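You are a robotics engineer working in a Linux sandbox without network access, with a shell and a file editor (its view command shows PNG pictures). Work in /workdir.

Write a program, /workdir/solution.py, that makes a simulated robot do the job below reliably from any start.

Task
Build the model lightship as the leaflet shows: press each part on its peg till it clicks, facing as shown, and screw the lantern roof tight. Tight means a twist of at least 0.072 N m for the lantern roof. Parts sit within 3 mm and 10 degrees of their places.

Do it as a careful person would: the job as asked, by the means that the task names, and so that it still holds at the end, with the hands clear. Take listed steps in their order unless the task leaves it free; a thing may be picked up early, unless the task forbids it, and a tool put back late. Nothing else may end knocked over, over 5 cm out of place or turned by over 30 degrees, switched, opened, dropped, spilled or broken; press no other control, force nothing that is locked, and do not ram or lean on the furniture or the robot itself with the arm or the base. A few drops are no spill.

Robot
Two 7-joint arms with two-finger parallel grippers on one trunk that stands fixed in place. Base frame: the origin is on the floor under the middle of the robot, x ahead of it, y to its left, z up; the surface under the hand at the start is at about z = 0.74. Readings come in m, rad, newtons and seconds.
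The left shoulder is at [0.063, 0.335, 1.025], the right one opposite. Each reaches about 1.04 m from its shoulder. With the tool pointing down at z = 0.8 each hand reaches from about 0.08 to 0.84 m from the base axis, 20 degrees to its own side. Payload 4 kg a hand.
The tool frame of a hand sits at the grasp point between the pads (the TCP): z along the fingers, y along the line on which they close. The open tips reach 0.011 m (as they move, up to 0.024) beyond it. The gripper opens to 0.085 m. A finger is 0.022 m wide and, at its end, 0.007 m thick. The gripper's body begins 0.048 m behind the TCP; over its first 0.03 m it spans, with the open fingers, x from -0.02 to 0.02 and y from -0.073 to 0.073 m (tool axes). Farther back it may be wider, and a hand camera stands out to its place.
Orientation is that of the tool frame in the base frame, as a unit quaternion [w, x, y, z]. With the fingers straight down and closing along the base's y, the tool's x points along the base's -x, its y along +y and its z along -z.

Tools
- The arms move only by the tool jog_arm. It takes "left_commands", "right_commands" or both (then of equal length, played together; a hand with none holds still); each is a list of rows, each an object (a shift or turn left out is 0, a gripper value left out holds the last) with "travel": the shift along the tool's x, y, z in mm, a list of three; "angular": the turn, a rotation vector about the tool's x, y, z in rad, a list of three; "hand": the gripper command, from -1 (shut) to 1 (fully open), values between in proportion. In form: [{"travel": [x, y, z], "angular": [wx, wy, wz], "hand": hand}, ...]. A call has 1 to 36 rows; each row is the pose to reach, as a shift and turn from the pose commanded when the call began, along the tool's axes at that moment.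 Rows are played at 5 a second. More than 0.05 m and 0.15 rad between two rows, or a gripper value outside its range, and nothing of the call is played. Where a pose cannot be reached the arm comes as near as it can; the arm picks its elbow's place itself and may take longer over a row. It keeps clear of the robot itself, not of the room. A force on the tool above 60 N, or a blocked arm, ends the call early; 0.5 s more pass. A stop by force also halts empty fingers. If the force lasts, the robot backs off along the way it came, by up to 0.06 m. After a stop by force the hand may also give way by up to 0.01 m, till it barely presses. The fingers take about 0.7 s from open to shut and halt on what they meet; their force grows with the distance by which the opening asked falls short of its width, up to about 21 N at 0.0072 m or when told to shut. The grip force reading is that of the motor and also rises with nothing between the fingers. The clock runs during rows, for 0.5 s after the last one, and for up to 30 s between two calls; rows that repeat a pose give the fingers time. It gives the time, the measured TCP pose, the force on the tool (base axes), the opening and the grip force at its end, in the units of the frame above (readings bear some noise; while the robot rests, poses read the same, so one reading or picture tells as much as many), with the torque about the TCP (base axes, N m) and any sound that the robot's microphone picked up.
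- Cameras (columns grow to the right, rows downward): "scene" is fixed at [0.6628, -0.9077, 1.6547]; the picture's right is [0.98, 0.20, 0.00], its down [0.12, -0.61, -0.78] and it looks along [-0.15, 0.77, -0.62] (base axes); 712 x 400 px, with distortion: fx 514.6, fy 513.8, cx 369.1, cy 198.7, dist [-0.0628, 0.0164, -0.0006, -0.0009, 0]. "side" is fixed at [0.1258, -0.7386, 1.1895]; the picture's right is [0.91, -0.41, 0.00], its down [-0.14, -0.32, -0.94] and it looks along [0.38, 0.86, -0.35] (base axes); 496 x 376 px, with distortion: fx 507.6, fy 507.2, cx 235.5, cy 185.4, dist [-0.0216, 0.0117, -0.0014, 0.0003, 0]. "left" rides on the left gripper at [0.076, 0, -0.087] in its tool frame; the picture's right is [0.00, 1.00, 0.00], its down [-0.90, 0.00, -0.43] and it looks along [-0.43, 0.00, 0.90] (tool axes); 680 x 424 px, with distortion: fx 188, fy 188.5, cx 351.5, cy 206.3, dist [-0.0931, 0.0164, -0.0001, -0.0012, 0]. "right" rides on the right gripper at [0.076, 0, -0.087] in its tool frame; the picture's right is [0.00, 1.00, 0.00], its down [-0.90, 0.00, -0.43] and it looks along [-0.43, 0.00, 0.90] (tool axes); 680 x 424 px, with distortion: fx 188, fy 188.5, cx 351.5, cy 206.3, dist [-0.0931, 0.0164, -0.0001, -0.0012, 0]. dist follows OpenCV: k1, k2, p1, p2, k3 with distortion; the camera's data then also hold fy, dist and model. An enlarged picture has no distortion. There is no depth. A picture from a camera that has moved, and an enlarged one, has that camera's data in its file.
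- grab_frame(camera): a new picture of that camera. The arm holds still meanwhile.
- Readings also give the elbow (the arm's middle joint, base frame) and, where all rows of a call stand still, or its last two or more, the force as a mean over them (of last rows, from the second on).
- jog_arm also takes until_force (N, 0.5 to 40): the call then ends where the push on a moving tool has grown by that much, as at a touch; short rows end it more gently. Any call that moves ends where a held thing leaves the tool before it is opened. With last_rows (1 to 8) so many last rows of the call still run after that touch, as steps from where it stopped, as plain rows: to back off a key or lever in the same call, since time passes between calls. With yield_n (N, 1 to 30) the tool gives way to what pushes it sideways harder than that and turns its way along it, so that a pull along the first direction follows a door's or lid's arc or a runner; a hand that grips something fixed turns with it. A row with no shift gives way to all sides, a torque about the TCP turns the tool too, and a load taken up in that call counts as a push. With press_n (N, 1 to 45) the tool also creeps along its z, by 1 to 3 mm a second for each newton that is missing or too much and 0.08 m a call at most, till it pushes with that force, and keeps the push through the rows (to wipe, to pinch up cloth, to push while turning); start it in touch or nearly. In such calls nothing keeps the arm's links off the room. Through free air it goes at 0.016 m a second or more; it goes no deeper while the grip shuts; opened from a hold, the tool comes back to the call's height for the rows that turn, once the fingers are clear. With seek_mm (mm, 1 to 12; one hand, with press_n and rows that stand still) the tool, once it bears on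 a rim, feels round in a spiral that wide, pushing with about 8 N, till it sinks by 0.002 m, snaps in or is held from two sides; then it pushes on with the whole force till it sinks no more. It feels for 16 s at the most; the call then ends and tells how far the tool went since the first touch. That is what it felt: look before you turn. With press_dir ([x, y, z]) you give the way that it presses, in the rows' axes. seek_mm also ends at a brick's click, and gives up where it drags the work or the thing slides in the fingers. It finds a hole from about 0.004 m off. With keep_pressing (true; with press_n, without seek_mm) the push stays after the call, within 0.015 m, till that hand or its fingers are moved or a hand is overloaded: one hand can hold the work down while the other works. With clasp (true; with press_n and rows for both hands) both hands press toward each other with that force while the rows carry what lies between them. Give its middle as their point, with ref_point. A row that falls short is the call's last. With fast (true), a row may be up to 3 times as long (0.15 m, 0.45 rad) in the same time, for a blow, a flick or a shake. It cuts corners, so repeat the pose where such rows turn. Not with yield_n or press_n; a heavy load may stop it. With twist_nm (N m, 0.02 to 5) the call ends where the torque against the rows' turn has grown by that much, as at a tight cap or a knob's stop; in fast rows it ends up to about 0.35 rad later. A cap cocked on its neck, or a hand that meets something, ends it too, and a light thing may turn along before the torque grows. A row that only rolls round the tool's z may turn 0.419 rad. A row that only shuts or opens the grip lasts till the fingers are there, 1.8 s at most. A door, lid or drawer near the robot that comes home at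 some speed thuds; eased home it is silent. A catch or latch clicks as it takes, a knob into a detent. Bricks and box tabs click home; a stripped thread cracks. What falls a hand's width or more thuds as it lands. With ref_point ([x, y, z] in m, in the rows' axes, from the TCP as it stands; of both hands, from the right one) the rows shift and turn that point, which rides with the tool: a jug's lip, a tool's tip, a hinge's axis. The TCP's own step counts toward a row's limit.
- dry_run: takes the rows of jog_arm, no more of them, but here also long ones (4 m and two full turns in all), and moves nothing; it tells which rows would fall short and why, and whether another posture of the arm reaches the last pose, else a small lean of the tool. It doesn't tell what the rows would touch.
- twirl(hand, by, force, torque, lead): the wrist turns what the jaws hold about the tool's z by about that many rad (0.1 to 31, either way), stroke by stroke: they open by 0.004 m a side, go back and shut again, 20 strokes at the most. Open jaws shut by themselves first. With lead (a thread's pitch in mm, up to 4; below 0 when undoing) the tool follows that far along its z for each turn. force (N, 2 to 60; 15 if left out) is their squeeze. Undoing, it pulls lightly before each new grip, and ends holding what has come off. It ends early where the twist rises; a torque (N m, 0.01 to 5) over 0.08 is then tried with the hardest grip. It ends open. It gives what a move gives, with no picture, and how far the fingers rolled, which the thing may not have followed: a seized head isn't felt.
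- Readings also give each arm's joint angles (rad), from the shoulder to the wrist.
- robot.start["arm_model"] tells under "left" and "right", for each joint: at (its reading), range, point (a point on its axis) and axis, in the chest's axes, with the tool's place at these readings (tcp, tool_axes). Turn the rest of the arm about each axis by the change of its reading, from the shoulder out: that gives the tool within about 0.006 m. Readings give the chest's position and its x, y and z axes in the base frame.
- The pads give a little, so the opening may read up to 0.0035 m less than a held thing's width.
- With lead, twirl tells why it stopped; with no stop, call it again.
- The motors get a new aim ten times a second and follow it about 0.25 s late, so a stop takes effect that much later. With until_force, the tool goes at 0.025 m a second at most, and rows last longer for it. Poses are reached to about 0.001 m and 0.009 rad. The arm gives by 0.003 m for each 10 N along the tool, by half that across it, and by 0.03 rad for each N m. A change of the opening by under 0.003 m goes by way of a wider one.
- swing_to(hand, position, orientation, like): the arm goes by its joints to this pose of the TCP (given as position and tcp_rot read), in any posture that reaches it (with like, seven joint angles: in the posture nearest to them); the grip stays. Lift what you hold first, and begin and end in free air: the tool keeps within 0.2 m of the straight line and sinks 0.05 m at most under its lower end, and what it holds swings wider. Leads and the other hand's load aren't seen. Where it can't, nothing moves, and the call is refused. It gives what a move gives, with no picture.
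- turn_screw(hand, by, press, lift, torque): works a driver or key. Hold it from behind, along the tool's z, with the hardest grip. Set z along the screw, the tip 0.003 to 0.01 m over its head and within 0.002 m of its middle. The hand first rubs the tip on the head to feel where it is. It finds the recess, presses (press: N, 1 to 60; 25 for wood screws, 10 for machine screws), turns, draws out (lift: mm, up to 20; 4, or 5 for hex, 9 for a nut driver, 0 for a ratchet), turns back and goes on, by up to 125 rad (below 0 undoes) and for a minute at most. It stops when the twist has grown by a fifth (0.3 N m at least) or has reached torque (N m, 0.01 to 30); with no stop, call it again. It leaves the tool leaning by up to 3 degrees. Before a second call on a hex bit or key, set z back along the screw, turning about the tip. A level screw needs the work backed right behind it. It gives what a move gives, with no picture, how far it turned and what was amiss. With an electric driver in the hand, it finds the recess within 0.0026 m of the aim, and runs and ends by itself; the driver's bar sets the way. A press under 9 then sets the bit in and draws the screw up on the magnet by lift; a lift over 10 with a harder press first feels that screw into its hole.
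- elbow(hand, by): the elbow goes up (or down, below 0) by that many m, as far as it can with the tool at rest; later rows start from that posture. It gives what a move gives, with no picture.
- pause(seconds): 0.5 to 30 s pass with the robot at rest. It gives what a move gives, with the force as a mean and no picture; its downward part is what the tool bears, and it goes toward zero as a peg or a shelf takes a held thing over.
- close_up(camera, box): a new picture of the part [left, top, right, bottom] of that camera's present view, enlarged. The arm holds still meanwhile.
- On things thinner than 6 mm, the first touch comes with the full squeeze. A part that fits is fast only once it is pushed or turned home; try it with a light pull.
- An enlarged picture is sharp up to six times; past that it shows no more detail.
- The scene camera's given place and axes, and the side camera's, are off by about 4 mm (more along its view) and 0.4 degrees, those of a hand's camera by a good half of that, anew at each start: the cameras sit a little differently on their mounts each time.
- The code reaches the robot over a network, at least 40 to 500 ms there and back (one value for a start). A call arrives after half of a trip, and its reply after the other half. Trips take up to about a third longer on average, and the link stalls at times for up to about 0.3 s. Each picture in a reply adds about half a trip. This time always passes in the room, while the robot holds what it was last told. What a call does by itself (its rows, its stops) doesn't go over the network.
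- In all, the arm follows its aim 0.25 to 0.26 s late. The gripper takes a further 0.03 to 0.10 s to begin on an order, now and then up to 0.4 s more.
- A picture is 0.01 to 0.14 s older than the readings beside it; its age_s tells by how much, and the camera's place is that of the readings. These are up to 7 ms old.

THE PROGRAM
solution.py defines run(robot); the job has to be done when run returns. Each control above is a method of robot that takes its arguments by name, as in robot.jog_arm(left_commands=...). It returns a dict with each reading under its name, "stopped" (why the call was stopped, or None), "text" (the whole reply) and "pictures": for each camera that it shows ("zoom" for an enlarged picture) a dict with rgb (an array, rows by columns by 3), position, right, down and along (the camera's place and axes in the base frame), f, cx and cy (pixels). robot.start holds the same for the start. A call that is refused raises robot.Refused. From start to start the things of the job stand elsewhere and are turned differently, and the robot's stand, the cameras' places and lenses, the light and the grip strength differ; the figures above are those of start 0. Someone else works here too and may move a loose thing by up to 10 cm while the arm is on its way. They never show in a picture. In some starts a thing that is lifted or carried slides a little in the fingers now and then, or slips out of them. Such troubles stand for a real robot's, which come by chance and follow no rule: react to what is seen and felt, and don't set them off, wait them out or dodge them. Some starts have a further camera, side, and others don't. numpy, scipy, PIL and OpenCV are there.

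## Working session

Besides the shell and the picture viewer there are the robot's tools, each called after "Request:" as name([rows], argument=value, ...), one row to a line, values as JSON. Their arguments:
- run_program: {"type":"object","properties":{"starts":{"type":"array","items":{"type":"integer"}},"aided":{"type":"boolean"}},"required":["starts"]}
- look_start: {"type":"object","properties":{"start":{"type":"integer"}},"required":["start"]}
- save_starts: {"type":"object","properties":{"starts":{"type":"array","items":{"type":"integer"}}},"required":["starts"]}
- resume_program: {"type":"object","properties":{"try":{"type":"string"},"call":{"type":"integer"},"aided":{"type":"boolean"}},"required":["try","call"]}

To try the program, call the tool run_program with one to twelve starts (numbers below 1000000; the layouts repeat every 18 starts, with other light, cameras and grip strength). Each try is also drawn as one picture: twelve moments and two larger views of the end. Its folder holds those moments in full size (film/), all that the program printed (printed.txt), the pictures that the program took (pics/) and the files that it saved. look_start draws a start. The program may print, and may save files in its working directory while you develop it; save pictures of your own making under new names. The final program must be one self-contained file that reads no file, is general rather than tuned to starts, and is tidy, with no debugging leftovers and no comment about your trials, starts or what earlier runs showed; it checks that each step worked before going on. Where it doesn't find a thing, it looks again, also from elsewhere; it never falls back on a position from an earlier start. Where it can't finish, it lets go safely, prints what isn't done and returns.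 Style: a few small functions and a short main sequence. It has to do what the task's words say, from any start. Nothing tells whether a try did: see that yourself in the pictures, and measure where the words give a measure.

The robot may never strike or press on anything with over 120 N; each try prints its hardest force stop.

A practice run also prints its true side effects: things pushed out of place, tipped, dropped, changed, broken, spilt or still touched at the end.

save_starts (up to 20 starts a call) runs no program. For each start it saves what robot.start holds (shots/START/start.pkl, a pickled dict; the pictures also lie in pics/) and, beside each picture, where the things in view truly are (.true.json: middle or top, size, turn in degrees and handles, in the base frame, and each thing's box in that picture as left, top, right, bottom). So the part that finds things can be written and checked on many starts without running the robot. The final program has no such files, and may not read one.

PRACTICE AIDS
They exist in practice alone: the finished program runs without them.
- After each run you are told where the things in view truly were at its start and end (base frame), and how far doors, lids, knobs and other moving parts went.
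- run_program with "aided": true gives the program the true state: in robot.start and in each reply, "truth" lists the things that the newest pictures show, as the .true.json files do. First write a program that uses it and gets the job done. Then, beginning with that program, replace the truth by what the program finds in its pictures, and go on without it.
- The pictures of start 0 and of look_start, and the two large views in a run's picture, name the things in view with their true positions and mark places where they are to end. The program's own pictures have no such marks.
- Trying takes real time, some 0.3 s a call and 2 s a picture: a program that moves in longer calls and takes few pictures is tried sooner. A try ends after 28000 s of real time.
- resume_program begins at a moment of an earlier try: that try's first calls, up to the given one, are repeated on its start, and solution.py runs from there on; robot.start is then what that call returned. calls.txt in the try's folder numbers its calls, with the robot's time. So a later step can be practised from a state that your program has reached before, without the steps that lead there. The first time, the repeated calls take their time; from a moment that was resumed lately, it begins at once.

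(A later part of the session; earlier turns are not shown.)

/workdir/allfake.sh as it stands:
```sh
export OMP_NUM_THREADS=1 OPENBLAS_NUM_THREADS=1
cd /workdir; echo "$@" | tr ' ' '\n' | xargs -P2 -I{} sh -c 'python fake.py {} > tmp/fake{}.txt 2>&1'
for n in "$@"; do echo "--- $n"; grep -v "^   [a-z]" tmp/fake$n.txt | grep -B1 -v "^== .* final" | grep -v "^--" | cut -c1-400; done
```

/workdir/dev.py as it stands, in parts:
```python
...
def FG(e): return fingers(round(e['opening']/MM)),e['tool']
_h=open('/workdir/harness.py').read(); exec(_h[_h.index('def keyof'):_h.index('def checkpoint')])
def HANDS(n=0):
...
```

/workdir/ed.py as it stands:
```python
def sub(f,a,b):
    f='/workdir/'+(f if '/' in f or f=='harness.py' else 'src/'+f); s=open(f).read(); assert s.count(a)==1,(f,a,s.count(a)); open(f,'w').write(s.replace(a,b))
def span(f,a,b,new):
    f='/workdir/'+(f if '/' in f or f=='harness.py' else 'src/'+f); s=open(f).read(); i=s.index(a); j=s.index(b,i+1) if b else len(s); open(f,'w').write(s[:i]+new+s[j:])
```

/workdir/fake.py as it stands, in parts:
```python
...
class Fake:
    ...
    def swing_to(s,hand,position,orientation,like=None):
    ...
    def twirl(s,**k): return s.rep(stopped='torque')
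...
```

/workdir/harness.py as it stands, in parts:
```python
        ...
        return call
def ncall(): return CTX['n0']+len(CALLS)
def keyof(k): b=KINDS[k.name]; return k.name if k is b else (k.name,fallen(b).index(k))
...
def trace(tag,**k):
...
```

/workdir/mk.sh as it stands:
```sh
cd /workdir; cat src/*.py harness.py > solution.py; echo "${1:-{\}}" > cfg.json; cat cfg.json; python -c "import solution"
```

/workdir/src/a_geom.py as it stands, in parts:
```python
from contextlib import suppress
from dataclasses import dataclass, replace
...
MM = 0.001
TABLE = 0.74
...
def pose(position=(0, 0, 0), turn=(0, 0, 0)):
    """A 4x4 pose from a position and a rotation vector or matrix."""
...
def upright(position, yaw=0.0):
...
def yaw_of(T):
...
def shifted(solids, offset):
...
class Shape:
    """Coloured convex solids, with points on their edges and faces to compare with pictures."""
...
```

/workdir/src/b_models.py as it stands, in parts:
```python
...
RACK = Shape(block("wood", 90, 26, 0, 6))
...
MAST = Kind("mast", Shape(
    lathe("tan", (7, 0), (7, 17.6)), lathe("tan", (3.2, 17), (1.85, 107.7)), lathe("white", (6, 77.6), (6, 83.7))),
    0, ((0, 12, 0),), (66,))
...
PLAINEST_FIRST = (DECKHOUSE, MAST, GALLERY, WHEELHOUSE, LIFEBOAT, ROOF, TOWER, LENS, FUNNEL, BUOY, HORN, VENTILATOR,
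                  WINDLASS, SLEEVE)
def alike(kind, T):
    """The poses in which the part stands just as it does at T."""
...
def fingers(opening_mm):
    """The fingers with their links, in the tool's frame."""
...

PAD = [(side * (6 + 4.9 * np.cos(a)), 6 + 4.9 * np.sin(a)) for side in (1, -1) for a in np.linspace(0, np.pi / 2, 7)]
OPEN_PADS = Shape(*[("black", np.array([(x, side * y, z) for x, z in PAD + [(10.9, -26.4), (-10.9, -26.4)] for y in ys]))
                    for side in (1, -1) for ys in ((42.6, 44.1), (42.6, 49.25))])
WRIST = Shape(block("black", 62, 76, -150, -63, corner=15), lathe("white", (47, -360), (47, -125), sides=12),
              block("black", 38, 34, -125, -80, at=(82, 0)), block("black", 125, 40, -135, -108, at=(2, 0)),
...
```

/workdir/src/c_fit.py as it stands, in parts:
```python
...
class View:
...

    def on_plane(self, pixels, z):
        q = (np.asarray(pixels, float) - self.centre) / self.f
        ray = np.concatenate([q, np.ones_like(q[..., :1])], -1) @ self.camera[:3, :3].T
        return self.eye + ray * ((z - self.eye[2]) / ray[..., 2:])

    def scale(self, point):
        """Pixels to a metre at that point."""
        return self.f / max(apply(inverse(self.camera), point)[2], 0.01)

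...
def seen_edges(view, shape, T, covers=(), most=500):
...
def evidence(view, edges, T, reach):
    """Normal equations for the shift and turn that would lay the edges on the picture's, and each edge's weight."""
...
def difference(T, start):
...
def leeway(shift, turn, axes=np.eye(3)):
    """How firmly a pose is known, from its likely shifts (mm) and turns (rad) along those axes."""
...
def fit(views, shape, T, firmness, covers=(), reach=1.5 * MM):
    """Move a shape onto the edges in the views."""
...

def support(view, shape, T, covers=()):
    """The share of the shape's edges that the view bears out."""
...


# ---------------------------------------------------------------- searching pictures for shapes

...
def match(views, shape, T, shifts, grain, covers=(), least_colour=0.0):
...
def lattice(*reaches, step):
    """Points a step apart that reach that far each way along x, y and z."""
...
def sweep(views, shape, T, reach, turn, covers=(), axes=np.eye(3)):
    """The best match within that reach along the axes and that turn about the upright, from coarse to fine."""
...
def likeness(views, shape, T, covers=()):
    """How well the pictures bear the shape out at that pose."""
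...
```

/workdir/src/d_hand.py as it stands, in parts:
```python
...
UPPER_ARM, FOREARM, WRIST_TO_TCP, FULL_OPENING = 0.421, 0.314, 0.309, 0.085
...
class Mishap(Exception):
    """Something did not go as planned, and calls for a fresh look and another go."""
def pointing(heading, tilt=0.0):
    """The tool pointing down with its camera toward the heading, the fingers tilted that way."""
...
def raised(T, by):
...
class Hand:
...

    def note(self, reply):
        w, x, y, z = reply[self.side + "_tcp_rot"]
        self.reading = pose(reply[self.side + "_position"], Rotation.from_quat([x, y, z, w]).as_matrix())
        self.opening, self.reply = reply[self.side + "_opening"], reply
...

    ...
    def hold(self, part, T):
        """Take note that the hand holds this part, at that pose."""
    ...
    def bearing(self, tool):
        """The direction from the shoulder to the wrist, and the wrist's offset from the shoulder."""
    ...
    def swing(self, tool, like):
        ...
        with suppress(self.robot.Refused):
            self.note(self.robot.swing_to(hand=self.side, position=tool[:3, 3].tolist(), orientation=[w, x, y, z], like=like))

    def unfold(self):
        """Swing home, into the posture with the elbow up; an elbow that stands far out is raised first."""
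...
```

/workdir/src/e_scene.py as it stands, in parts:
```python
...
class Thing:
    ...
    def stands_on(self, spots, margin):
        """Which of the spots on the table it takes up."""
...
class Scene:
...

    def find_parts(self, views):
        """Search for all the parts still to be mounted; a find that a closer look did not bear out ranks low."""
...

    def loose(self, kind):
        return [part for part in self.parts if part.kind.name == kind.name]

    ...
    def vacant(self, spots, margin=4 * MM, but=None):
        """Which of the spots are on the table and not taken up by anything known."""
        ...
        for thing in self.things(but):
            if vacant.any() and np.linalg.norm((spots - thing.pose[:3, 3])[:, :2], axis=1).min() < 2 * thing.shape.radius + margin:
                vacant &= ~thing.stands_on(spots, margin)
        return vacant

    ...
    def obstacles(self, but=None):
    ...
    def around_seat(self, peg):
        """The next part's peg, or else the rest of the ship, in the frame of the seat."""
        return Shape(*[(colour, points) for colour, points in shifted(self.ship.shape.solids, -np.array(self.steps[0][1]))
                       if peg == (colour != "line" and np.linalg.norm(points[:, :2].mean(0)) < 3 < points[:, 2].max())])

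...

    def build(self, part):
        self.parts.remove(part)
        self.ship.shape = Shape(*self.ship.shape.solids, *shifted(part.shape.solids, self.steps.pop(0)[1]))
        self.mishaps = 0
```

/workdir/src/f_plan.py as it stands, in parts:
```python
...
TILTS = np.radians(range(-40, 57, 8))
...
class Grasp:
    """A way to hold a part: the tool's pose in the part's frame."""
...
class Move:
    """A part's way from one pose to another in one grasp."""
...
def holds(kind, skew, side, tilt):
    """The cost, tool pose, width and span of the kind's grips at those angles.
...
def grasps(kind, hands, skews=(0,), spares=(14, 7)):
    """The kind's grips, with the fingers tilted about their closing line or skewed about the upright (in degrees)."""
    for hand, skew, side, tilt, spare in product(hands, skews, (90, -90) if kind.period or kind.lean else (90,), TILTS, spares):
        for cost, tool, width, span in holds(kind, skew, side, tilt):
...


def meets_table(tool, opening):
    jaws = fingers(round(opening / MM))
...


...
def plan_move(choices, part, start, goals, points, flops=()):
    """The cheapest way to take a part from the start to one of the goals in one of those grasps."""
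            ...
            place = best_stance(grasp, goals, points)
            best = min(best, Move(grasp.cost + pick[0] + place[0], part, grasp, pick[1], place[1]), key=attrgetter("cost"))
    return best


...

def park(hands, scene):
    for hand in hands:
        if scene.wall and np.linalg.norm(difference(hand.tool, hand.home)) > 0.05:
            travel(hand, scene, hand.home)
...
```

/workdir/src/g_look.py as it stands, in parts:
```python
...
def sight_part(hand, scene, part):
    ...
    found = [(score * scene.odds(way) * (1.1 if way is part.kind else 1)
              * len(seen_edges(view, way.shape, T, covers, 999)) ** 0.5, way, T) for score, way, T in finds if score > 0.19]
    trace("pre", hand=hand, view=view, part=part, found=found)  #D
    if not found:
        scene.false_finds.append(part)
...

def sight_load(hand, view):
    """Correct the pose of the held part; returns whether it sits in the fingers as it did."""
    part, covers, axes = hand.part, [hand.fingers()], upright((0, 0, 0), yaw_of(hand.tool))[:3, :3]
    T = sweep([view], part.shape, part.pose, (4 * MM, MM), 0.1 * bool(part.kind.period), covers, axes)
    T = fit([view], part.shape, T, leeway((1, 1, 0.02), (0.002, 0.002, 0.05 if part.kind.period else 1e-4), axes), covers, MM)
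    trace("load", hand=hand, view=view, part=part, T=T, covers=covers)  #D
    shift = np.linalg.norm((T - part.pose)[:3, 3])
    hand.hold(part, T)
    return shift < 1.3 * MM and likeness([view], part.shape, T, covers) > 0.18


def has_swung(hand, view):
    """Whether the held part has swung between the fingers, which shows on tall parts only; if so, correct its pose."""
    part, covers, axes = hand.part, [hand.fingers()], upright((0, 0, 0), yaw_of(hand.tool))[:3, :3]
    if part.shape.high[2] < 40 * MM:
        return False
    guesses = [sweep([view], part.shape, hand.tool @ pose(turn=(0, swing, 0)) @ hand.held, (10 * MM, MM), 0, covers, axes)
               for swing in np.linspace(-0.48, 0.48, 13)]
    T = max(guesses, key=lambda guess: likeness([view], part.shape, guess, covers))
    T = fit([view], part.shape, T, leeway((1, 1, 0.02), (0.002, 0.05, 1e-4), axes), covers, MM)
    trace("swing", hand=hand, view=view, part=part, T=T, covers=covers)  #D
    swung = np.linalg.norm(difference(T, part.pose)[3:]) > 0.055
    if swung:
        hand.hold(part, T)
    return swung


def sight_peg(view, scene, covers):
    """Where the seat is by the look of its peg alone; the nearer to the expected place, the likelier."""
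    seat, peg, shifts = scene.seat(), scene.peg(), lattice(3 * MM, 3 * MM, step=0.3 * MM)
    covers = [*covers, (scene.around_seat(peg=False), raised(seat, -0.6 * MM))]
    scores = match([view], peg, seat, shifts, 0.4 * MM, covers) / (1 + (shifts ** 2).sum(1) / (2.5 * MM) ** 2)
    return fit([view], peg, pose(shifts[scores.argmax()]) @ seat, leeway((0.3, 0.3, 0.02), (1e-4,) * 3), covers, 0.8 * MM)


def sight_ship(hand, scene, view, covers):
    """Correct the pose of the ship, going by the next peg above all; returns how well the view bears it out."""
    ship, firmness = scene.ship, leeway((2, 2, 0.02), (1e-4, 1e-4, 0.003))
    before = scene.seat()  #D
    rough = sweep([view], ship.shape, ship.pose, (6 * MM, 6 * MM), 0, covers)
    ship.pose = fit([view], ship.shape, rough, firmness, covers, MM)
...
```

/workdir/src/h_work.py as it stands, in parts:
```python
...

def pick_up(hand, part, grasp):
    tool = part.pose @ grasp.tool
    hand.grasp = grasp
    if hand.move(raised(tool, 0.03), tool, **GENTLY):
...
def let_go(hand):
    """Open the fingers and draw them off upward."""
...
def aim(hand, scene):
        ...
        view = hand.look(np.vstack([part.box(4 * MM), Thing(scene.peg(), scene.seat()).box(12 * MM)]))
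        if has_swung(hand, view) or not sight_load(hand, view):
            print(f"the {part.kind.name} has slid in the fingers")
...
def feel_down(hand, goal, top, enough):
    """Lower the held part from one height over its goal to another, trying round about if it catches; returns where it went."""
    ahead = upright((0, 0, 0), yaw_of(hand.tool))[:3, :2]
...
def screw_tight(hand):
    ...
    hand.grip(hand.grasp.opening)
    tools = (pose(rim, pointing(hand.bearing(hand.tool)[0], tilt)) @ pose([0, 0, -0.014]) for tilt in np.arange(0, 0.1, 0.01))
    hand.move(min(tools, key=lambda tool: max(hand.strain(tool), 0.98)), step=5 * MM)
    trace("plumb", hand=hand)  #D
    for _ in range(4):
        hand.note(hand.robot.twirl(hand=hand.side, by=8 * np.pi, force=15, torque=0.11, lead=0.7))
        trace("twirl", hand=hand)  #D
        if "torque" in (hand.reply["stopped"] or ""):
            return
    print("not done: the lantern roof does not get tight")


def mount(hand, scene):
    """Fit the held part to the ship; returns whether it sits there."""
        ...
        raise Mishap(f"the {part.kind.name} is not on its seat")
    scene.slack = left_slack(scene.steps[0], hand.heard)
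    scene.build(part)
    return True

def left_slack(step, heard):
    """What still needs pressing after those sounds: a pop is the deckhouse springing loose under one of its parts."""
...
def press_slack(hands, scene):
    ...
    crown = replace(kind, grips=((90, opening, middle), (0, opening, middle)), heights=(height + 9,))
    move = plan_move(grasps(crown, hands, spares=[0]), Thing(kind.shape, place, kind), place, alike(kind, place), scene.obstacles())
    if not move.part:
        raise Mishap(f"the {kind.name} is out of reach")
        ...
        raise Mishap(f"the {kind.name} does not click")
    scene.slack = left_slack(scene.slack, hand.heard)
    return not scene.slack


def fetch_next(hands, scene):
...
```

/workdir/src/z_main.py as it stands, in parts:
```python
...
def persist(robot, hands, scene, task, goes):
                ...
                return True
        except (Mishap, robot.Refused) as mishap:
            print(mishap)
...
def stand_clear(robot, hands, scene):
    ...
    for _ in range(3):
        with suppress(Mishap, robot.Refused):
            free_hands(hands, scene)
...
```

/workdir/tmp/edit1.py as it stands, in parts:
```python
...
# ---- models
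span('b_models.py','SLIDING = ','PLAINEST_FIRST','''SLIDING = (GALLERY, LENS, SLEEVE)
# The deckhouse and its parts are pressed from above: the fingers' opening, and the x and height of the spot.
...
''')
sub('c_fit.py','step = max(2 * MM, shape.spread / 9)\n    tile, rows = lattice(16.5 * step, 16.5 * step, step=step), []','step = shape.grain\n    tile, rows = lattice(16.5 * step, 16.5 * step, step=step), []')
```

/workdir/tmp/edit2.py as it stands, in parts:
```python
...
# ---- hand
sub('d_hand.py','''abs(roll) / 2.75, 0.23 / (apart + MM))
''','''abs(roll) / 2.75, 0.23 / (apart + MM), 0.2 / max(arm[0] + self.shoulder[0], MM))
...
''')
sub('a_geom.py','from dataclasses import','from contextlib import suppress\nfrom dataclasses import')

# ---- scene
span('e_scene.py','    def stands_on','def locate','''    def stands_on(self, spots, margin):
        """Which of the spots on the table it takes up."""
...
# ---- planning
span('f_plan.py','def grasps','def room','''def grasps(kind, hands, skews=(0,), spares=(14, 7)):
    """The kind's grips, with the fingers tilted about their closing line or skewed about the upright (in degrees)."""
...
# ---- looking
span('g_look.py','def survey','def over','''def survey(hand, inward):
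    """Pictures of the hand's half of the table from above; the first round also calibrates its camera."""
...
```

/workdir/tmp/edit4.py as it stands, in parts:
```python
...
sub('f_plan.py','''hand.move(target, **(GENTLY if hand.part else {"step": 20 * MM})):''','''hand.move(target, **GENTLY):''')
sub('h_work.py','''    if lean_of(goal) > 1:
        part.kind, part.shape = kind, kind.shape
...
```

```bash
cd /workdir && cat > tmp/ed1.py <<'E'
from ed import *
# --- module docstring
sub('a_geom.py','from contextlib import suppress','''"""Build the model lightship.

The hand cameras find the ship and its parts by fitting models of their shapes to enlarged pictures. Each part is
then taken, seen together with its peg, lowered by feel and pressed till it clicks; the lantern roof is screwed tight.
After a mishap the table is looked over afresh, and a fallen part is stood up again.
"""
from contextlib import suppress''')
# --- models
sub('b_models.py','''PAD = [(side * (6 + 4.9 * np.cos(a)), 6 + 4.9 * np.sin(a)) for side in (1, -1) for a in np.linspace(0, np.pi / 2, 7)]
OPEN_PADS = Shape(*[("black", np.array([(x, side * y, z) for x, z in PAD + [(10.9, -26.4), (-10.9, -26.4)] for y in ys]))
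''','''PAD = [(side * (6 + 4.9 * np.cos(a)), 6 + 4.9 * np.sin(a)) for side in (1, -1) for a in np.linspace(0, np.pi / 2, 7)]
PAD += [(10.9, -26.4), (-10.9, -26.4)]
OPEN_PADS = Shape(*[("black", np.array([(x, side * y, z) for x, z in PAD for y in ys]))
''')
# --- fit: support is only used by the harness
span('c_fit.py','def support(view','# ---------------------------------------------------------------- searching','')
sub('harness.py','def ncall():','''def support(view,shape,T,covers=()):
    w=evidence(view,seen_edges(view,shape,T,covers),T,0.3*MM)[2]; return w.sum()/max(len(w),30)
def ncall():''')
# --- hand
sub('d_hand.py','''            self.note(self.robot.swing_to(hand=self.side, position=tool[:3, 3].tolist(), orientation=[w, x, y, z], like=like))
''','''            self.note(self.robot.swing_to(
                hand=self.side, position=tool[:3, 3].tolist(), orientation=[w, x, y, z], like=like))
''')
sub('d_hand.py','''    def note(self, reply):
''','''    def note(self, reply):
        """Take in the readings of a reply; returns why the call was stopped, or None."""
''')
# --- scene
span('e_scene.py','    def find_parts(self','    def loose(self','''    def ranked(self, views, kind, count):
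        """The likely finds of a kind, best first; one that a closer look did not bear out ranks low."""
        finds = [(score * 0.4 ** sum(map(part.resembles, self.false_finds)), part)
                 for score, part in self.finds(views, kind, count) if score > 0.1 * 0.85 ** self.mishaps]
        trace("finds", finds=finds)  #D
        return [part for _, part in sorted(finds, key=itemgetter(0), reverse=True)]

    def find_parts(self, views):
        """Search for all the parts still to be mounted, and for the rack that the masts stand in."""
        self.parts = []
        for kind in PLAINEST_FIRST:
            count = sum(kind is wanted for wanted, _ in self.steps)
            for part in self.ranked(views, kind, count) if count else ():
                twins = self.loose(kind)
                if len(twins) < count and not any(twin.stands_on(part.pose[:3, 3], 0) for twin in twins):
                    self.parts.append(part)
        masts = [part.pose[:3, 3] for part in self.loose(MAST)]
        if len(masts) == 2 and not self.racks:
            (x, y, _), (dx, dy, _) = np.mean(masts, 0), masts[1] - masts[0]
            self.racks = [Thing(RACK, upright((x, y, TABLE), np.arctan2(dy, dx)))]

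''')
sub('e_scene.py','''            if vacant.any() and np.linalg.norm((spots - thing.pose[:3, 3])[:, :2], axis=1).min() < 2 * thing.shape.radius + margin:
''','''            distances = np.linalg.norm((spots - thing.pose[:3, 3])[:, :2], axis=1)
            if vacant.any() and distances.min() < 2 * thing.shape.radius + margin:
''')
sub('e_scene.py','''        return Shape(*[(colour, points) for colour, points in shifted(self.ship.shape.solids, -np.array(self.steps[0][1]))
''','''        solids = shifted(self.ship.shape.solids, -np.array(self.steps[0][1]))
        return Shape(*[(colour, points) for colour, points in solids
''')
sub('e_scene.py','''    def build(self, part):
''','''    def build(self, part):
        """Take note that the next part is now a piece of the ship."""
''')
# --- plan
span('f_plan.py','    for hand, skew, side, tilt, spare in product','def meets_table','''    sides = (90, -90) if kind.period or kind.lean else (90,)
    for hand, skew, side, tilt, spare in product(hands, skews, sides, TILTS, spares):
        for cost, tool, width, span in holds(kind, skew, side, tilt):
            opening = span + spare * MM
            if opening < FULL_OPENING:
                yield Grasp(hand, tool, (0.65 * width, span + 4 * MM), opening, cost + 0.2 * (spares[0] - spare))


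''')
sub('f_plan.py','''            best = min(best, Move(grasp.cost + pick[0] + place[0], part, grasp, pick[1], place[1]), key=attrgetter("cost"))
''','''            move = Move(grasp.cost + pick[0] + place[0], part, grasp, pick[1], place[1])
            best = min(best, move, key=attrgetter("cost"))
''')
sub('f_plan.py','''def park(hands, scene):
''','''def park(hands, scene):
    """Take those hands home, out of the way."""
''')
# --- look
sub('g_look.py','''              * len(seen_edges(view, way.shape, T, covers, 999)) ** 0.5, way, T) for score, way, T in finds if score > 0.19]
''','''              * len(seen_edges(view, way.shape, T, covers, 999)) ** 0.5, way, T)
             for score, way, T in finds if score > 0.19]
''')
span('g_look.py','def sight_load','def sight_ship','''def sight_load(hand, view):
    """Correct the pose of the held part; returns how far it had slid, and how well the view bears it out."""
    part, covers, axes = hand.part, [hand.fingers()], upright((0, 0, 0), yaw_of(hand.tool))[:3, :3]
    firmness = leeway((1, 1, 0.02), (0.002, 0.002, 0.05 if part.kind.period else 1e-4), axes)
    T = sweep([view], part.shape, part.pose, (4 * MM, MM), 0.1 * bool(part.kind.period), covers, axes)
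    T = fit([view], part.shape, T, firmness, covers, MM)
    trace("load", hand=hand, view=view, part=part, T=T, covers=covers)  #D
    shift = np.linalg.norm((T - part.pose)[:3, 3])
    hand.hold(part, T)
    return shift, likeness([view], part.shape, T, covers)


def has_swung(hand, view):
    """Whether the held part has swung between the fingers, which shows on tall parts only; if so, correct its pose."""
    part, covers, axes = hand.part, [hand.fingers()], upright((0, 0, 0), yaw_of(hand.tool))[:3, :3]
    if part.shape.high[2] < 40 * MM:
        return False
    swings = [hand.tool @ pose(turn=(0, angle, 0)) @ hand.held for angle in np.linspace(-0.48, 0.48, 13)]
    guesses = [sweep([view], part.shape, T, (10 * MM, MM), 0, covers, axes) for T in swings]
    T = max(guesses, key=lambda guess: likeness([view], part.shape, guess, covers))
    T = fit([view], part.shape, T, leeway((1, 1, 0.02), (0.002, 0.05, 1e-4), axes), covers, MM)
    trace("swing", hand=hand, view=view, part=part, T=T, covers=covers)  #D
    swung = np.linalg.norm(difference(T, part.pose)[3:]) > 0.055
    if swung:
        hand.hold(part, T)
    return swung


def sits_firm(hand, view):
    """Whether the held part still sits in the fingers as it did."""
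    if has_swung(hand, view):
        return False
    shift, score = sight_load(hand, view)
    return shift < 1.3 * MM and score > 0.18


def sight_peg(view, scene, covers):
    """Where the seat is by the look of its peg alone; the nearer to the expected place, the likelier."""
    seat, peg, shifts = scene.seat(), scene.peg(), lattice(3 * MM, 3 * MM, step=0.3 * MM)
    covers = [*covers, (scene.around_seat(peg=False), raised(seat, -0.6 * MM))]
    scores = match([view], peg, seat, shifts, 0.4 * MM, covers) / (1 + (shifts ** 2).sum(1) / (2.5 * MM) ** 2)
    rough = pose(shifts[scores.argmax()]) @ seat
    return fit([view], peg, rough, leeway((0.3, 0.3, 0.02), (1e-4,) * 3), covers, 0.8 * MM)


''')
# --- work
sub('h_work.py','''def pick_up(hand, part, grasp):
''','''def pick_up(hand, part, grasp):
    """Grip the part, see how it sits in the fingers, and lift it."""
''')
sub('h_work.py','''    sight_load(hand, view)
    hand.move(raised(hand.tool, 0.02), step=10 * MM)
''','''    if sight_load(hand, view)[1] < 0.11:
        let_go(hand)
        raise Mishap(f"the {part.kind.name} does not lie the way it seemed to")
    hand.move(raised(hand.tool, 0.02), step=10 * MM)
''')
sub('h_work.py','if has_swung(hand, view) or not sight_load(hand, view):','if not sits_firm(hand, view):')
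sub('h_work.py','''"""Lower the held part from one height over its goal to another, trying round about if it catches; returns where it went."""''',
 '''"""Lower the held part between two heights over its goal, trying round about if it catches; returns its spot."""''')
sub('h_work.py','''    tools = (pose(rim, pointing(hand.bearing(hand.tool)[0], tilt)) @ pose([0, 0, -0.014]) for tilt in np.arange(0, 0.1, 0.01))
''','''    heading = hand.bearing(hand.tool)[0]
    tools = (pose(rim, pointing(heading, tilt)) @ pose([0, 0, -0.014]) for tilt in np.arange(0, 0.1, 0.01))
''')
sub('h_work.py','''        if "torque" in (hand.reply["stopped"] or ""):
            return
''','''        if "torque" in (hand.reply["stopped"] or ""):
            print("the lantern roof is tight")
            return
''')
sub('h_work.py','''    scene.slack = left_slack(scene.steps[0], hand.heard)
    scene.build(part)
''','''    print(f"the {part.kind.name}", "has clicked home" if "snap" in hand.heard else "is on its seat")
    scene.slack = left_slack(scene.steps[0], hand.heard)
    scene.build(part)
''')
sub('h_work.py','''    move = plan_move(grasps(crown, hands, spares=[0]), Thing(kind.shape, place, kind), place, alike(kind, place), scene.obstacles())
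''','''    part = Thing(kind.shape, place, kind)
    move = plan_move(grasps(crown, hands, spares=[0]), part, place, alike(kind, place), scene.obstacles())
''')
sub('h_work.py','''    scene.slack = left_slack(scene.slack, hand.heard)
    return not scene.slack
''','''    scene.slack = left_slack(scene.slack, hand.heard)
    print("the deckhouse has sprung loose" if scene.slack else f"the {kind.name} has clicked home")
    return not scene.slack
''')
E
PYTHONPATH=. python tmp/ed1.py && grep -n "sight_load\|support(" fake.py tmp/lab.py dev.py | head; grep -n "" src/*.py | grep -v "#D$" | awk -F: '{l=$0; sub(/^[^:]*:[^:]*:/,"",l); if (length(l)>120) print}'; grep -h "twirl" runs/025_start6[45]/printed.txt | cut -c1-330; cat fake.py | head -60
```

```text
   twirl z [166.7] M [0.0, 0.01, 0.02] {'stopped': None, 'fingers rolled': 15.882, 'strokes': 6}
   twirl z [167.6] M [-0.01, -0.02, 0.0] {'stopped': 'the twist at the wrist rose to the torque asked for', 'fingers rolled': 2.985, 'strokes': 4}
calls 529 t 969.7 real 1687 cpu 236 {'jog_arm': 865, 'close_up': 133, 'pause': 83, 'twirl': 195, 'swing_to': 20, 'elbow': 0} max elbow y 0.3787
   twirl z [169.4] M [0.01, -0.01, -0.01] {'stopped': None, 'fingers rolled': 15.882, 'strokes': 6}
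   twirl z [169.0] M [-0.02, 0.03, -0.04] {'stopped': 'the twist at the wrist rose to the torque asked for', 'fingers rolled': 2.513, 'strokes': 3}
calls 625 t 1172.8 real 2188 cpu 521 {'jog_arm': 1042, 'close_up': 170, 'pause': 104, 'twirl': 141, 'swing_to': 32, 'elbow': 0} max elbow y 0.3517
"""kinematic stand-in to catch plain errors: python fake.py START"""
import sys,os,pickle,numpy as np
import solution as S
from solution import *
class Fake:
    class Refused(Exception): pass
    def __init__(s,n):
        s.start=pickle.load(open(f'/workdir/shots/{n}/start.pkl','rb'))
        s.T={k:Hand(s,k).tool for k in('left','right')}; s.o={k:.085 for k in s.T}; s.t=0; s.hands=None
    def rep(s,**more):
        r=dict(s.start); r['t']=round(s.t,1); r.pop('pictures'); r.pop('arm_model')
        for k,T in s.T.items():
            q=Rotation.from_matrix(T[:3,:3]).as_quat(); r[k+'_position']=T[:3,3].tolist(); r[k+'_tcp_rot']=[q[3],*q[:3]]; r[k+'_opening']=s.o[k]
            h=HANDS[k]; r[k+'_elbow']=apply(T,[0,0,-WRIST_TO_TCP])-FOREARM*h.forearm(T)[:,0]
        return r|more
    def jog_arm(s,left_commands=None,right_commands=None,**kw):
        more={}
        for k,rows in(('left',left_commands),('right',right_commands)):
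            if rows:
                assert len(rows)<=36; T0=s.T[k]; h=HANDS[k]
                for r in rows:
                    T=T0@pose(np.array(r['travel'])*MM,r['angular']); d=difference(T,s.T[k]); assert np.linalg.norm(d[:3])<.05 and np.linalg.norm(d[3:])<.15,d
                    if h.strain(T)>1.04: print('      strain',k,round(h.strain(T),2),T[:3,3].round(2))
                    s.T[k]=T; s.t+=max(.2,np.linalg.norm(d[:3])/.025 if 'until_force' in kw else 0)
                    if 'hand' in r: s.o[k]=(r['hand']+1)/2*.085 if r['hand']>-1 or not h.grasp else h.grasp.widths[0]/.65
                s.t+=.7
                if kw.get('until_force',0)>=8: more.update(heard='snap',stopped='as was asked')
        return s.rep(**more)
    def swing_to(s,hand,position,orientation,like=None):
        s.T[hand]=pose(position,Rotation.from_quat([*orientation[1:],orientation[0]]).as_matrix()); s.t+=7; return s.rep()
    def twirl(s,**k): return s.rep(stopped='torque')
    def pause(s,seconds): s.t+=seconds+.2; return s.rep()
    def close_up(s,camera,box):
        assert 0<=box[0]<box[2]<680 and 0<=box[1]<box[3]<424,box
        C=s.T[camera]@CAMERA; k=680/(box[2]-box[0]); s.t+=.3
        return dict(pictures={'zoom':dict(rgb=np.full((423,680,3),100,'u1'),position=C[:3,3],right=C[:3,0],down=C[:3,1],along=C[:3,2],f=188*k,cx=(351.5-box[0])*k,cy=(206.3-box[1])*k)})
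HANDS={}
init=Hand.__init__
def ini(h,r,side): init(h,r,side); HANDS[side]=h
Hand.__init__=ini; Hand.calibrate=lambda h,v,w:h.__dict__.update(mount=np.eye(4),cast=(0,0,0))
n=int(sys.argv[1]); d=pickle.load(open(f'/workdir/tmp/found{n}.pkl','rb'))
Scene.take_stock=lambda s,v:s.__dict__.update(unpack(d).__dict__)
S.has_swung=lambda *a:False
sw=S.sweep
S.sweep=lambda views,shape,T,*a,**k:(sw(views,shape,T,*a,**k) if QUICK else 0,T)[1]
QUICK=len(sys.argv)>2
S.likeness=lambda *a,**k:.9
sp=S.sight_part
def sight(hand,scene,part):
    S.search=lambda *a,**k:[(.9,part.pose)]; return sp(hand,scene,part)
S.sight_part=sight
os.makedirs(f'/workdir/tmp/f{n}',exist_ok=True); os.chdir(f'/workdir/tmp/f{n}'); S.run(Fake(n))
```

```bash
cd /workdir && for f in runs/0*/printed.txt; do s=$(grep -h "   twirl z" $f | sed -E "s/.*z \[([0-9.]+)\].*rolled': ([-0-9.]+).*/\1:\2/" | tr '\n' ' '); [ -n "$s" ] && echo "${f:5:12} $s"; done | tail -32; grep -h "   twirl z" runs/0*/printed.txt | sed -E "s/.*'stopped': ([^,]*),.*/\1/" | sort | uniq -c | sort -rn | head
```

```text
016_start19/ 170.1:16.057 170.1:2.356 
016_start21/ 169.3:15.359 169.8:3.159 
016_start23/ 168.9:15.708 169.0:3.194 
021_start41/ 168.6:15.708 168.5:3.194 
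021_start42/ 168.1:15.359 167.4:3.368 
024_start54/ 170.3:15.882 169.7:2.496 
024_start56/ 169.9:15.882 169.9:2.513 
024_start58/ 170.3:15.708 170.7:3.159 
024_start61/ 169.3:15.708 169.4:3.159 
025_start62/ 171.0:15.708 170.7:3.159 
025_start64/ 166.7:15.882 167.6:2.985 
025_start65/ 169.4:15.882 169.0:2.513 
032_start37/ 169.6:15.882 169.7:2.496 
     13 None
     13 'the twist at the wrist rose to the torque asked for'
```

```bash
cd /workdir && cat > tmp/ed1.py <<'E'
from ed import *
span('h_work.py','    for _ in range(4):\n        hand.note(hand.robot.twirl','def mount','''    turned = 0
    for _ in range(4):
        stopped = hand.note(hand.robot.twirl(hand=hand.side, by=8 * np.pi, force=15, torque=0.11, lead=0.7))
        turned += hand.reply["fingers rolled"]
        trace("twirl", hand=hand)  #D
        if "torque" in (stopped or ""):
            print("the lantern roof is tight" if turned > 2 * np.pi else "not done: the lantern roof binds at once")
            return
    print("not done: the lantern roof does not get tight")


''')
sub('z_main.py','except (Mishap, robot.Refused) as mishap:','except (Mishap, robot.Refused, ValueError) as mishap:')
sub('z_main.py','with suppress(Mishap, robot.Refused):','with suppress(Mishap, robot.Refused, ValueError):')
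E
PYTHONPATH=. python tmp/ed1.py
sed -i "s/return s.rep(stopped='torque')/return s.rep(stopped='torque')|{'fingers rolled':18}/" fake.py
cat > fin.sh <<'E'
cd /workdir; cat src/*.py | grep -v "#D$" > solution.py; rm -f cfg.json; python -c "import solution"; wc -l solution.py
E
cat > tmp/lint.py <<'E'
import ast,builtins,re,sys,symtable
src=open('/workdir/solution.py').read(); t=ast.parse(src)
top=set()
for n in t.body:
    if isinstance(n,(ast.FunctionDef,ast.ClassDef)): top.add(n.name)
    elif isinstance(n,(ast.Import,ast.ImportFrom)): top|={a.asname or a.name for a in n.names}
    elif isinstance(n,ast.Assign): top|={x.id for tg in n.targets for x in ast.walk(tg) if isinstance(x,ast.Name)}
def walk(s):
    for x in s.get_symbols():
        if x.is_global() and x.is_referenced() and x.get_name() not in top and not hasattr(builtins,x.get_name()): print('undefined',x.get_name(),s.get_name())
        if s.get_type()=='function' and x.is_local() and not x.is_referenced() and not x.get_name().startswith(('_','.')) and not any(x.get_name() in [y.get_name() for y in c.get_symbols()] for c in s.get_children()): print('unused local',x.get_name(),s.get_name())
    for c in s.get_children(): walk(c)
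walk(symtable.symtable(src,'s','exec'))
for n in sorted(top|{f.name for c in t.body if isinstance(c,ast.ClassDef) for f in c.body if isinstance(f,ast.FunctionDef)}):
    if len(re.findall(r'\b'+n+r'\b',src))<2: print('unused',n)
for a in sorted(set(re.findall(r'self\.(\w+)',src))):
    if len(re.findall(r'\.'+a+r'\b',src))<2: print('attr once',a)
print(max(map(len,src.splitlines())), sorted(((f.end_lineno-f.lineno+1,f.name) for f in ast.walk(t) if isinstance(f,ast.FunctionDef)),reverse=True)[:8])
E
bash fin.sh; python tmp/lint.py; grep -n "trace\|checkpoint\|open(\|#D" solution.py
```

```text
1610 solution.py
undefined side top
undefined end top
undefined x top
undefined y top
undefined a top
undefined z top
unused local a lathe
unused local length block
unused local width block
unused local at block
unused local corner block
unused local a block
unused local signs block
unused local offset shifted
unused local points gap
unused local T alike
unused local rest laid
unused local y laid
unused local outline fingers
unused local side fingers
unused local shape fit
unused local covers fit
unused local step lattice
unused local views sweep
unused local covers sweep
unused local point facing_views
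unused local grip play
unused local height stances
unused local reach locate
unused local rim map_table
unused local kind loose
unused local but things
unused local peg around_seat
unused local tool repeats
unused local spot plan
unused local hand sight_ship
unused local spot free_hands
unused local back viewpoint
unused on_plane
attr once aboard
attr once centroid
attr once coloured
attr once edge_points
attr once find_parts
attr once finds
attr once layer
attr once map_table
attr once ranked
attr once skin_points
120 [(25, 'search'), (23, 'press_slack'), (22, 'sight_part'), (22, 'holds'), (21, 'map_table'), (20, 'mount'), (18, 'aim'), (17, 'fetch_next')]
```

```bash
cd /workdir && cat > tmp/ed1.py <<'E'
from ed import *
span('c_fit.py','    def on_plane','    def scale','')
E
PYTHONPATH=. python tmp/ed1.py; grep -n "on_plane" harness.py tmp/lab.py; bash mk.sh '{"halt":3}'; ls tmp/found*.pkl | tr '\n' ' '; time bash allfake.sh 3 9 | cut -c1-200 | grep -v "has clicked home\|is on its seat"
```

```text
{"halt":3}
tmp/found0.pkl tmp/found1.pkl tmp/found10.pkl tmp/found11.pkl tmp/found12.pkl tmp/found13.pkl tmp/found14.pkl tmp/found15.pkl tmp/found16.pkl tmp/found17.pkl tmp/found2.pkl tmp/found3.pkl tmp/found4.pkl tmp/found5.pkl tmp/found6.pkl tmp/found7.pkl tmp/found8.pkl tmp/found9.pkl --- 3
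== 0 windlass call 42 t 64.6 real 1 left final cost 6.0 tilt 16.0 w [16.0 30.0] head -86.0 -1.0 at [653.0 272.0]
== 1 deckhouse call 68 t 104.9 real 1 left final cost 1.5 tilt 0.0 w [40.0 54.0] head -86.0 -91.0 at [550.0 118.0]
== 2 ventilator call 91 t 140.8 real 4 right final cost 3.4 tilt 8.0 w [13.6 27.6] head 135.0 -1.0 at [576.8 -61.2]
== 3 ventilator call 119 t 194.5 real 5 left final cost 3.6 tilt 8.0 w [13.6 27.6] head 26.0 -1.0 at [455.9 355.3]
== 4 lifeboat call 146 t 242.1 real 5 left final cost 1.4 tilt 0.0 w [15.6 29.6] head 43.0 -91.0 at [633.0 327.0]
== 5 lifeboat call 171 t 283.0 real 6 left final cost 2.8 tilt 8.0 w [15.6 29.6] head -33.0 89.0 at [471.0 411.0]
== 6 fog horn call 201 t 345.9 real 6 left final cost 4.5 tilt 8.0 w [18.5 32.5] head 12.0 -1.0 at [698.6 360.3]
== 7 funnel call 230 t 392.7 real 7 left final cost 1.5 tilt 0.0 w [19.0 33.0] head -15.0 -91.0 at [561.0 237.0]
== 8 wheelhouse call 259 t 442.6 real 8 left final cost 2.1 tilt 0.0 w [34.0 48.0] head 12.0 -91.0 at [579.0 14.0]
== 9 light tower call 286 t 487.1 real 8 left final cost 2.5 tilt 8.0 w [24.5 38.5] head -5.0 -31.0 at [552.0 323.0]
== 10 railed gallery call 310 t 523.8 real 9 left final cost 2.8 tilt 8.0 w [46.0 60.0] head -38.0 -31.0 at [470.0 -8.0]
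== 11 beacon lens call 334 t 562.6 real 11 right final cost 6.6 tilt 8.0 w [15.6 29.6] head 19.0 29.0 at [584.0 -122.0]
== 12 lantern sleeve call 360 t 610.1 real 12 left final cost 3.9 tilt 8.0 w [25.0 39.0] head -49.0 -31.0 at [432.0 -92.0]
== 13 lantern roof call 387 t 659.1 real 13 right final cost 4.2 tilt 16.0 w [29.6 43.6] head -43.0 29.0 at [490.0 -213.0]
the lantern roof is tight
== 14 buoy call 415 t 707.5 real 13 right final cost 0.1 tilt 0.0 w [18.0 32.0] head -0.0 14.0 at [577.9 -303.7]
== 15 mast call 438 t 748.4 real 14 left final cost 6.6 tilt 24.0 w [12.0 26.0] head -45.0 -16.0 at [643.3 -240.4]
== 16 mast call 466 t 801.9 real 15 right final cost 2.1 tilt 8.0 w [12.0 26.0] head 15.0 29.0 at [707.5 -240.3]
calls 496 t 863.2 real 16 cpu 16 {'jog_arm': 0, 'close_up': 0, 'pause': 0, 'twirl': 0, 'swing_to': 0, 'elbow': 0} max elbow y 0.36711600676366096
--- 9
== 0 windlass call 42 t 64.6 real 0 left final cost 5.8 tilt 8.0 w [16.0 23.0] head -34.0 176.0 at [416.0 224.0]
== 1 deckhouse call 66 t 103.1 real 1 left final cost 4.2 tilt 16.0 w [40.0 54.0] head -36.0 86.0 at [484.0 418.0]
== 2 ventilator call 94 t 148.5 real 1 right final cost 0.5 tilt 0.0 w [13.6 27.6] head 83.0 -4.0 at [458.7 -168.0]
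== 3 ventilator call 122 t 199.0 real 2 left final cost 2.1 tilt 0.0 w [13.6 27.6] head 36.0 -4.0 at [336.8 320.2]
== 4 lifeboat call 149 t 246.2 real 2 left final cost 0.5 tilt 0.0 w [15.6 29.6] head 22.0 -94.0 at [514.0 331.0]
== 5 lifeboat call 174 t 286.3 real 2 left final cost 0.6 tilt 0.0 w [15.6 29.6] head 15.0 -94.0 at [450.0 158.0]
== 6 fog horn call 198 t 327.1 real 3 left final cost 4.5 tilt 8.0 w [18.5 32.5] head -17.0 -4.0 at [460.2 337.4]
== 7 funnel call 227 t 374.1 real 3 left final cost 1.1 tilt 0.0 w [19.0 33.0] head -12.0 -94.0 at [346.0 258.0]
== 8 wheelhouse call 253 t 417.5 real 4 left final cost 0.6 tilt 0.0 w [34.0 48.0] head 8.0 -94.0 at [429.0 272.0]
== 9 light tower call 280 t 460.4 real 4 left final cost 0.2 tilt 0.0 w [24.5 38.5] head -45.0 -34.0 at [426.0 7.0]
== 10 railed gallery call 302 t 493.3 real 5 left final cost 0.5 tilt 0.0 w [46.0 60.0] head -32.0 -34.0 at [377.0 120.0]
== 11 beacon lens call 326 t 531.5 real 5 right final cost 3.0 tilt 0.0 w [15.6 29.6] head 8.0 26.0 at [422.0 -307.0]
== 12 lantern sleeve call 352 t 578.6 real 6 left final cost 0.5 tilt 0.0 w [25.0 39.0] head -38.0 -34.0 at [468.0 62.0]
== 13 lantern roof call 378 t 625.1 real 7 right final cost 0.3 tilt 0.0 w [29.6 43.6] head 46.0 26.0 at [463.0 -59.0]
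the lantern roof is tight
== 14 buoy call 406 t 672.1 real 7 right final cost 0.1 tilt 0.0 w [18.0 32.0] head 15.0 11.0 at [463.0 -213.0]
== 15 mast call 429 t 712.2 real 8 right final cost 4.1 tilt 16.0 w [12.0 26.0] head 15.0 41.0 at [607.5 -240.4]
== 16 mast call 451 t 749.6 real 9 right final cost 0.0 tilt 0.0 w [12.0 26.0] head 15.0 26.0 at [543.6 -240.3]
calls 477 t 798.6 real 9 cpu 9 {'jog_arm': 0, 'close_up': 0, 'pause': 0, 'twirl': 0, 'swing_to': 0, 'elbow': 0} max elbow y 0.3540822526844709
real	0m16.349s
user	0m25.361s
sys	0m0.416s
```

```bash
cd /workdir && bash fin.sh && tail -45 solution.py && md5sum solution.py
```

```text
1605 solution.py
# ---------------------------------------------------------------- the job

MOST_MISHAPS = 7


def persist(robot, hands, scene, task, goes):
    """Give a task several goes, with a fresh look after each mishap; returns whether it got done."""
    for _ in range(goes):
        try:
            free_hands(hands, scene)
            if not scene.known:
                look_around(hands, scene)
            if task(hands, scene):
                return True
        except (Mishap, robot.Refused, ValueError) as mishap:
            print(mishap)
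            scene.known, scene.mishaps = False, scene.mishaps + 1
            if scene.mishaps > MOST_MISHAPS:
                break
    return False


def build(robot, hands, scene):
    """Work through the leaflet's steps, and say what is left undone."""
    while scene.steps and persist(robot, hands, scene, fetch_next, 20):
        if scene.slack and not persist(robot, hands, scene, press_slack, 4):
            print(f"not done: the {scene.slack[0].name} has not clicked")
    if scene.steps:
        print("not mounted:", ", ".join(kind.name for kind, _ in scene.steps))


def stand_clear(robot, hands, scene):
    """Put down what the hands hold and take them away from the work."""
    for _ in range(3):
        with suppress(Mishap, robot.Refused, ValueError):
            free_hands(hands, scene)
            return park(hands, scene)


def run(robot):
    hands, scene = [Hand(robot, "left"), Hand(robot, "right")], Scene()
    for hand in reversed(hands):
        hand.unfold()
    build(robot, hands, scene)
    stand_clear(robot, hands, scene)
24e8325930284c382df50154c45b2e65  solution.py
```

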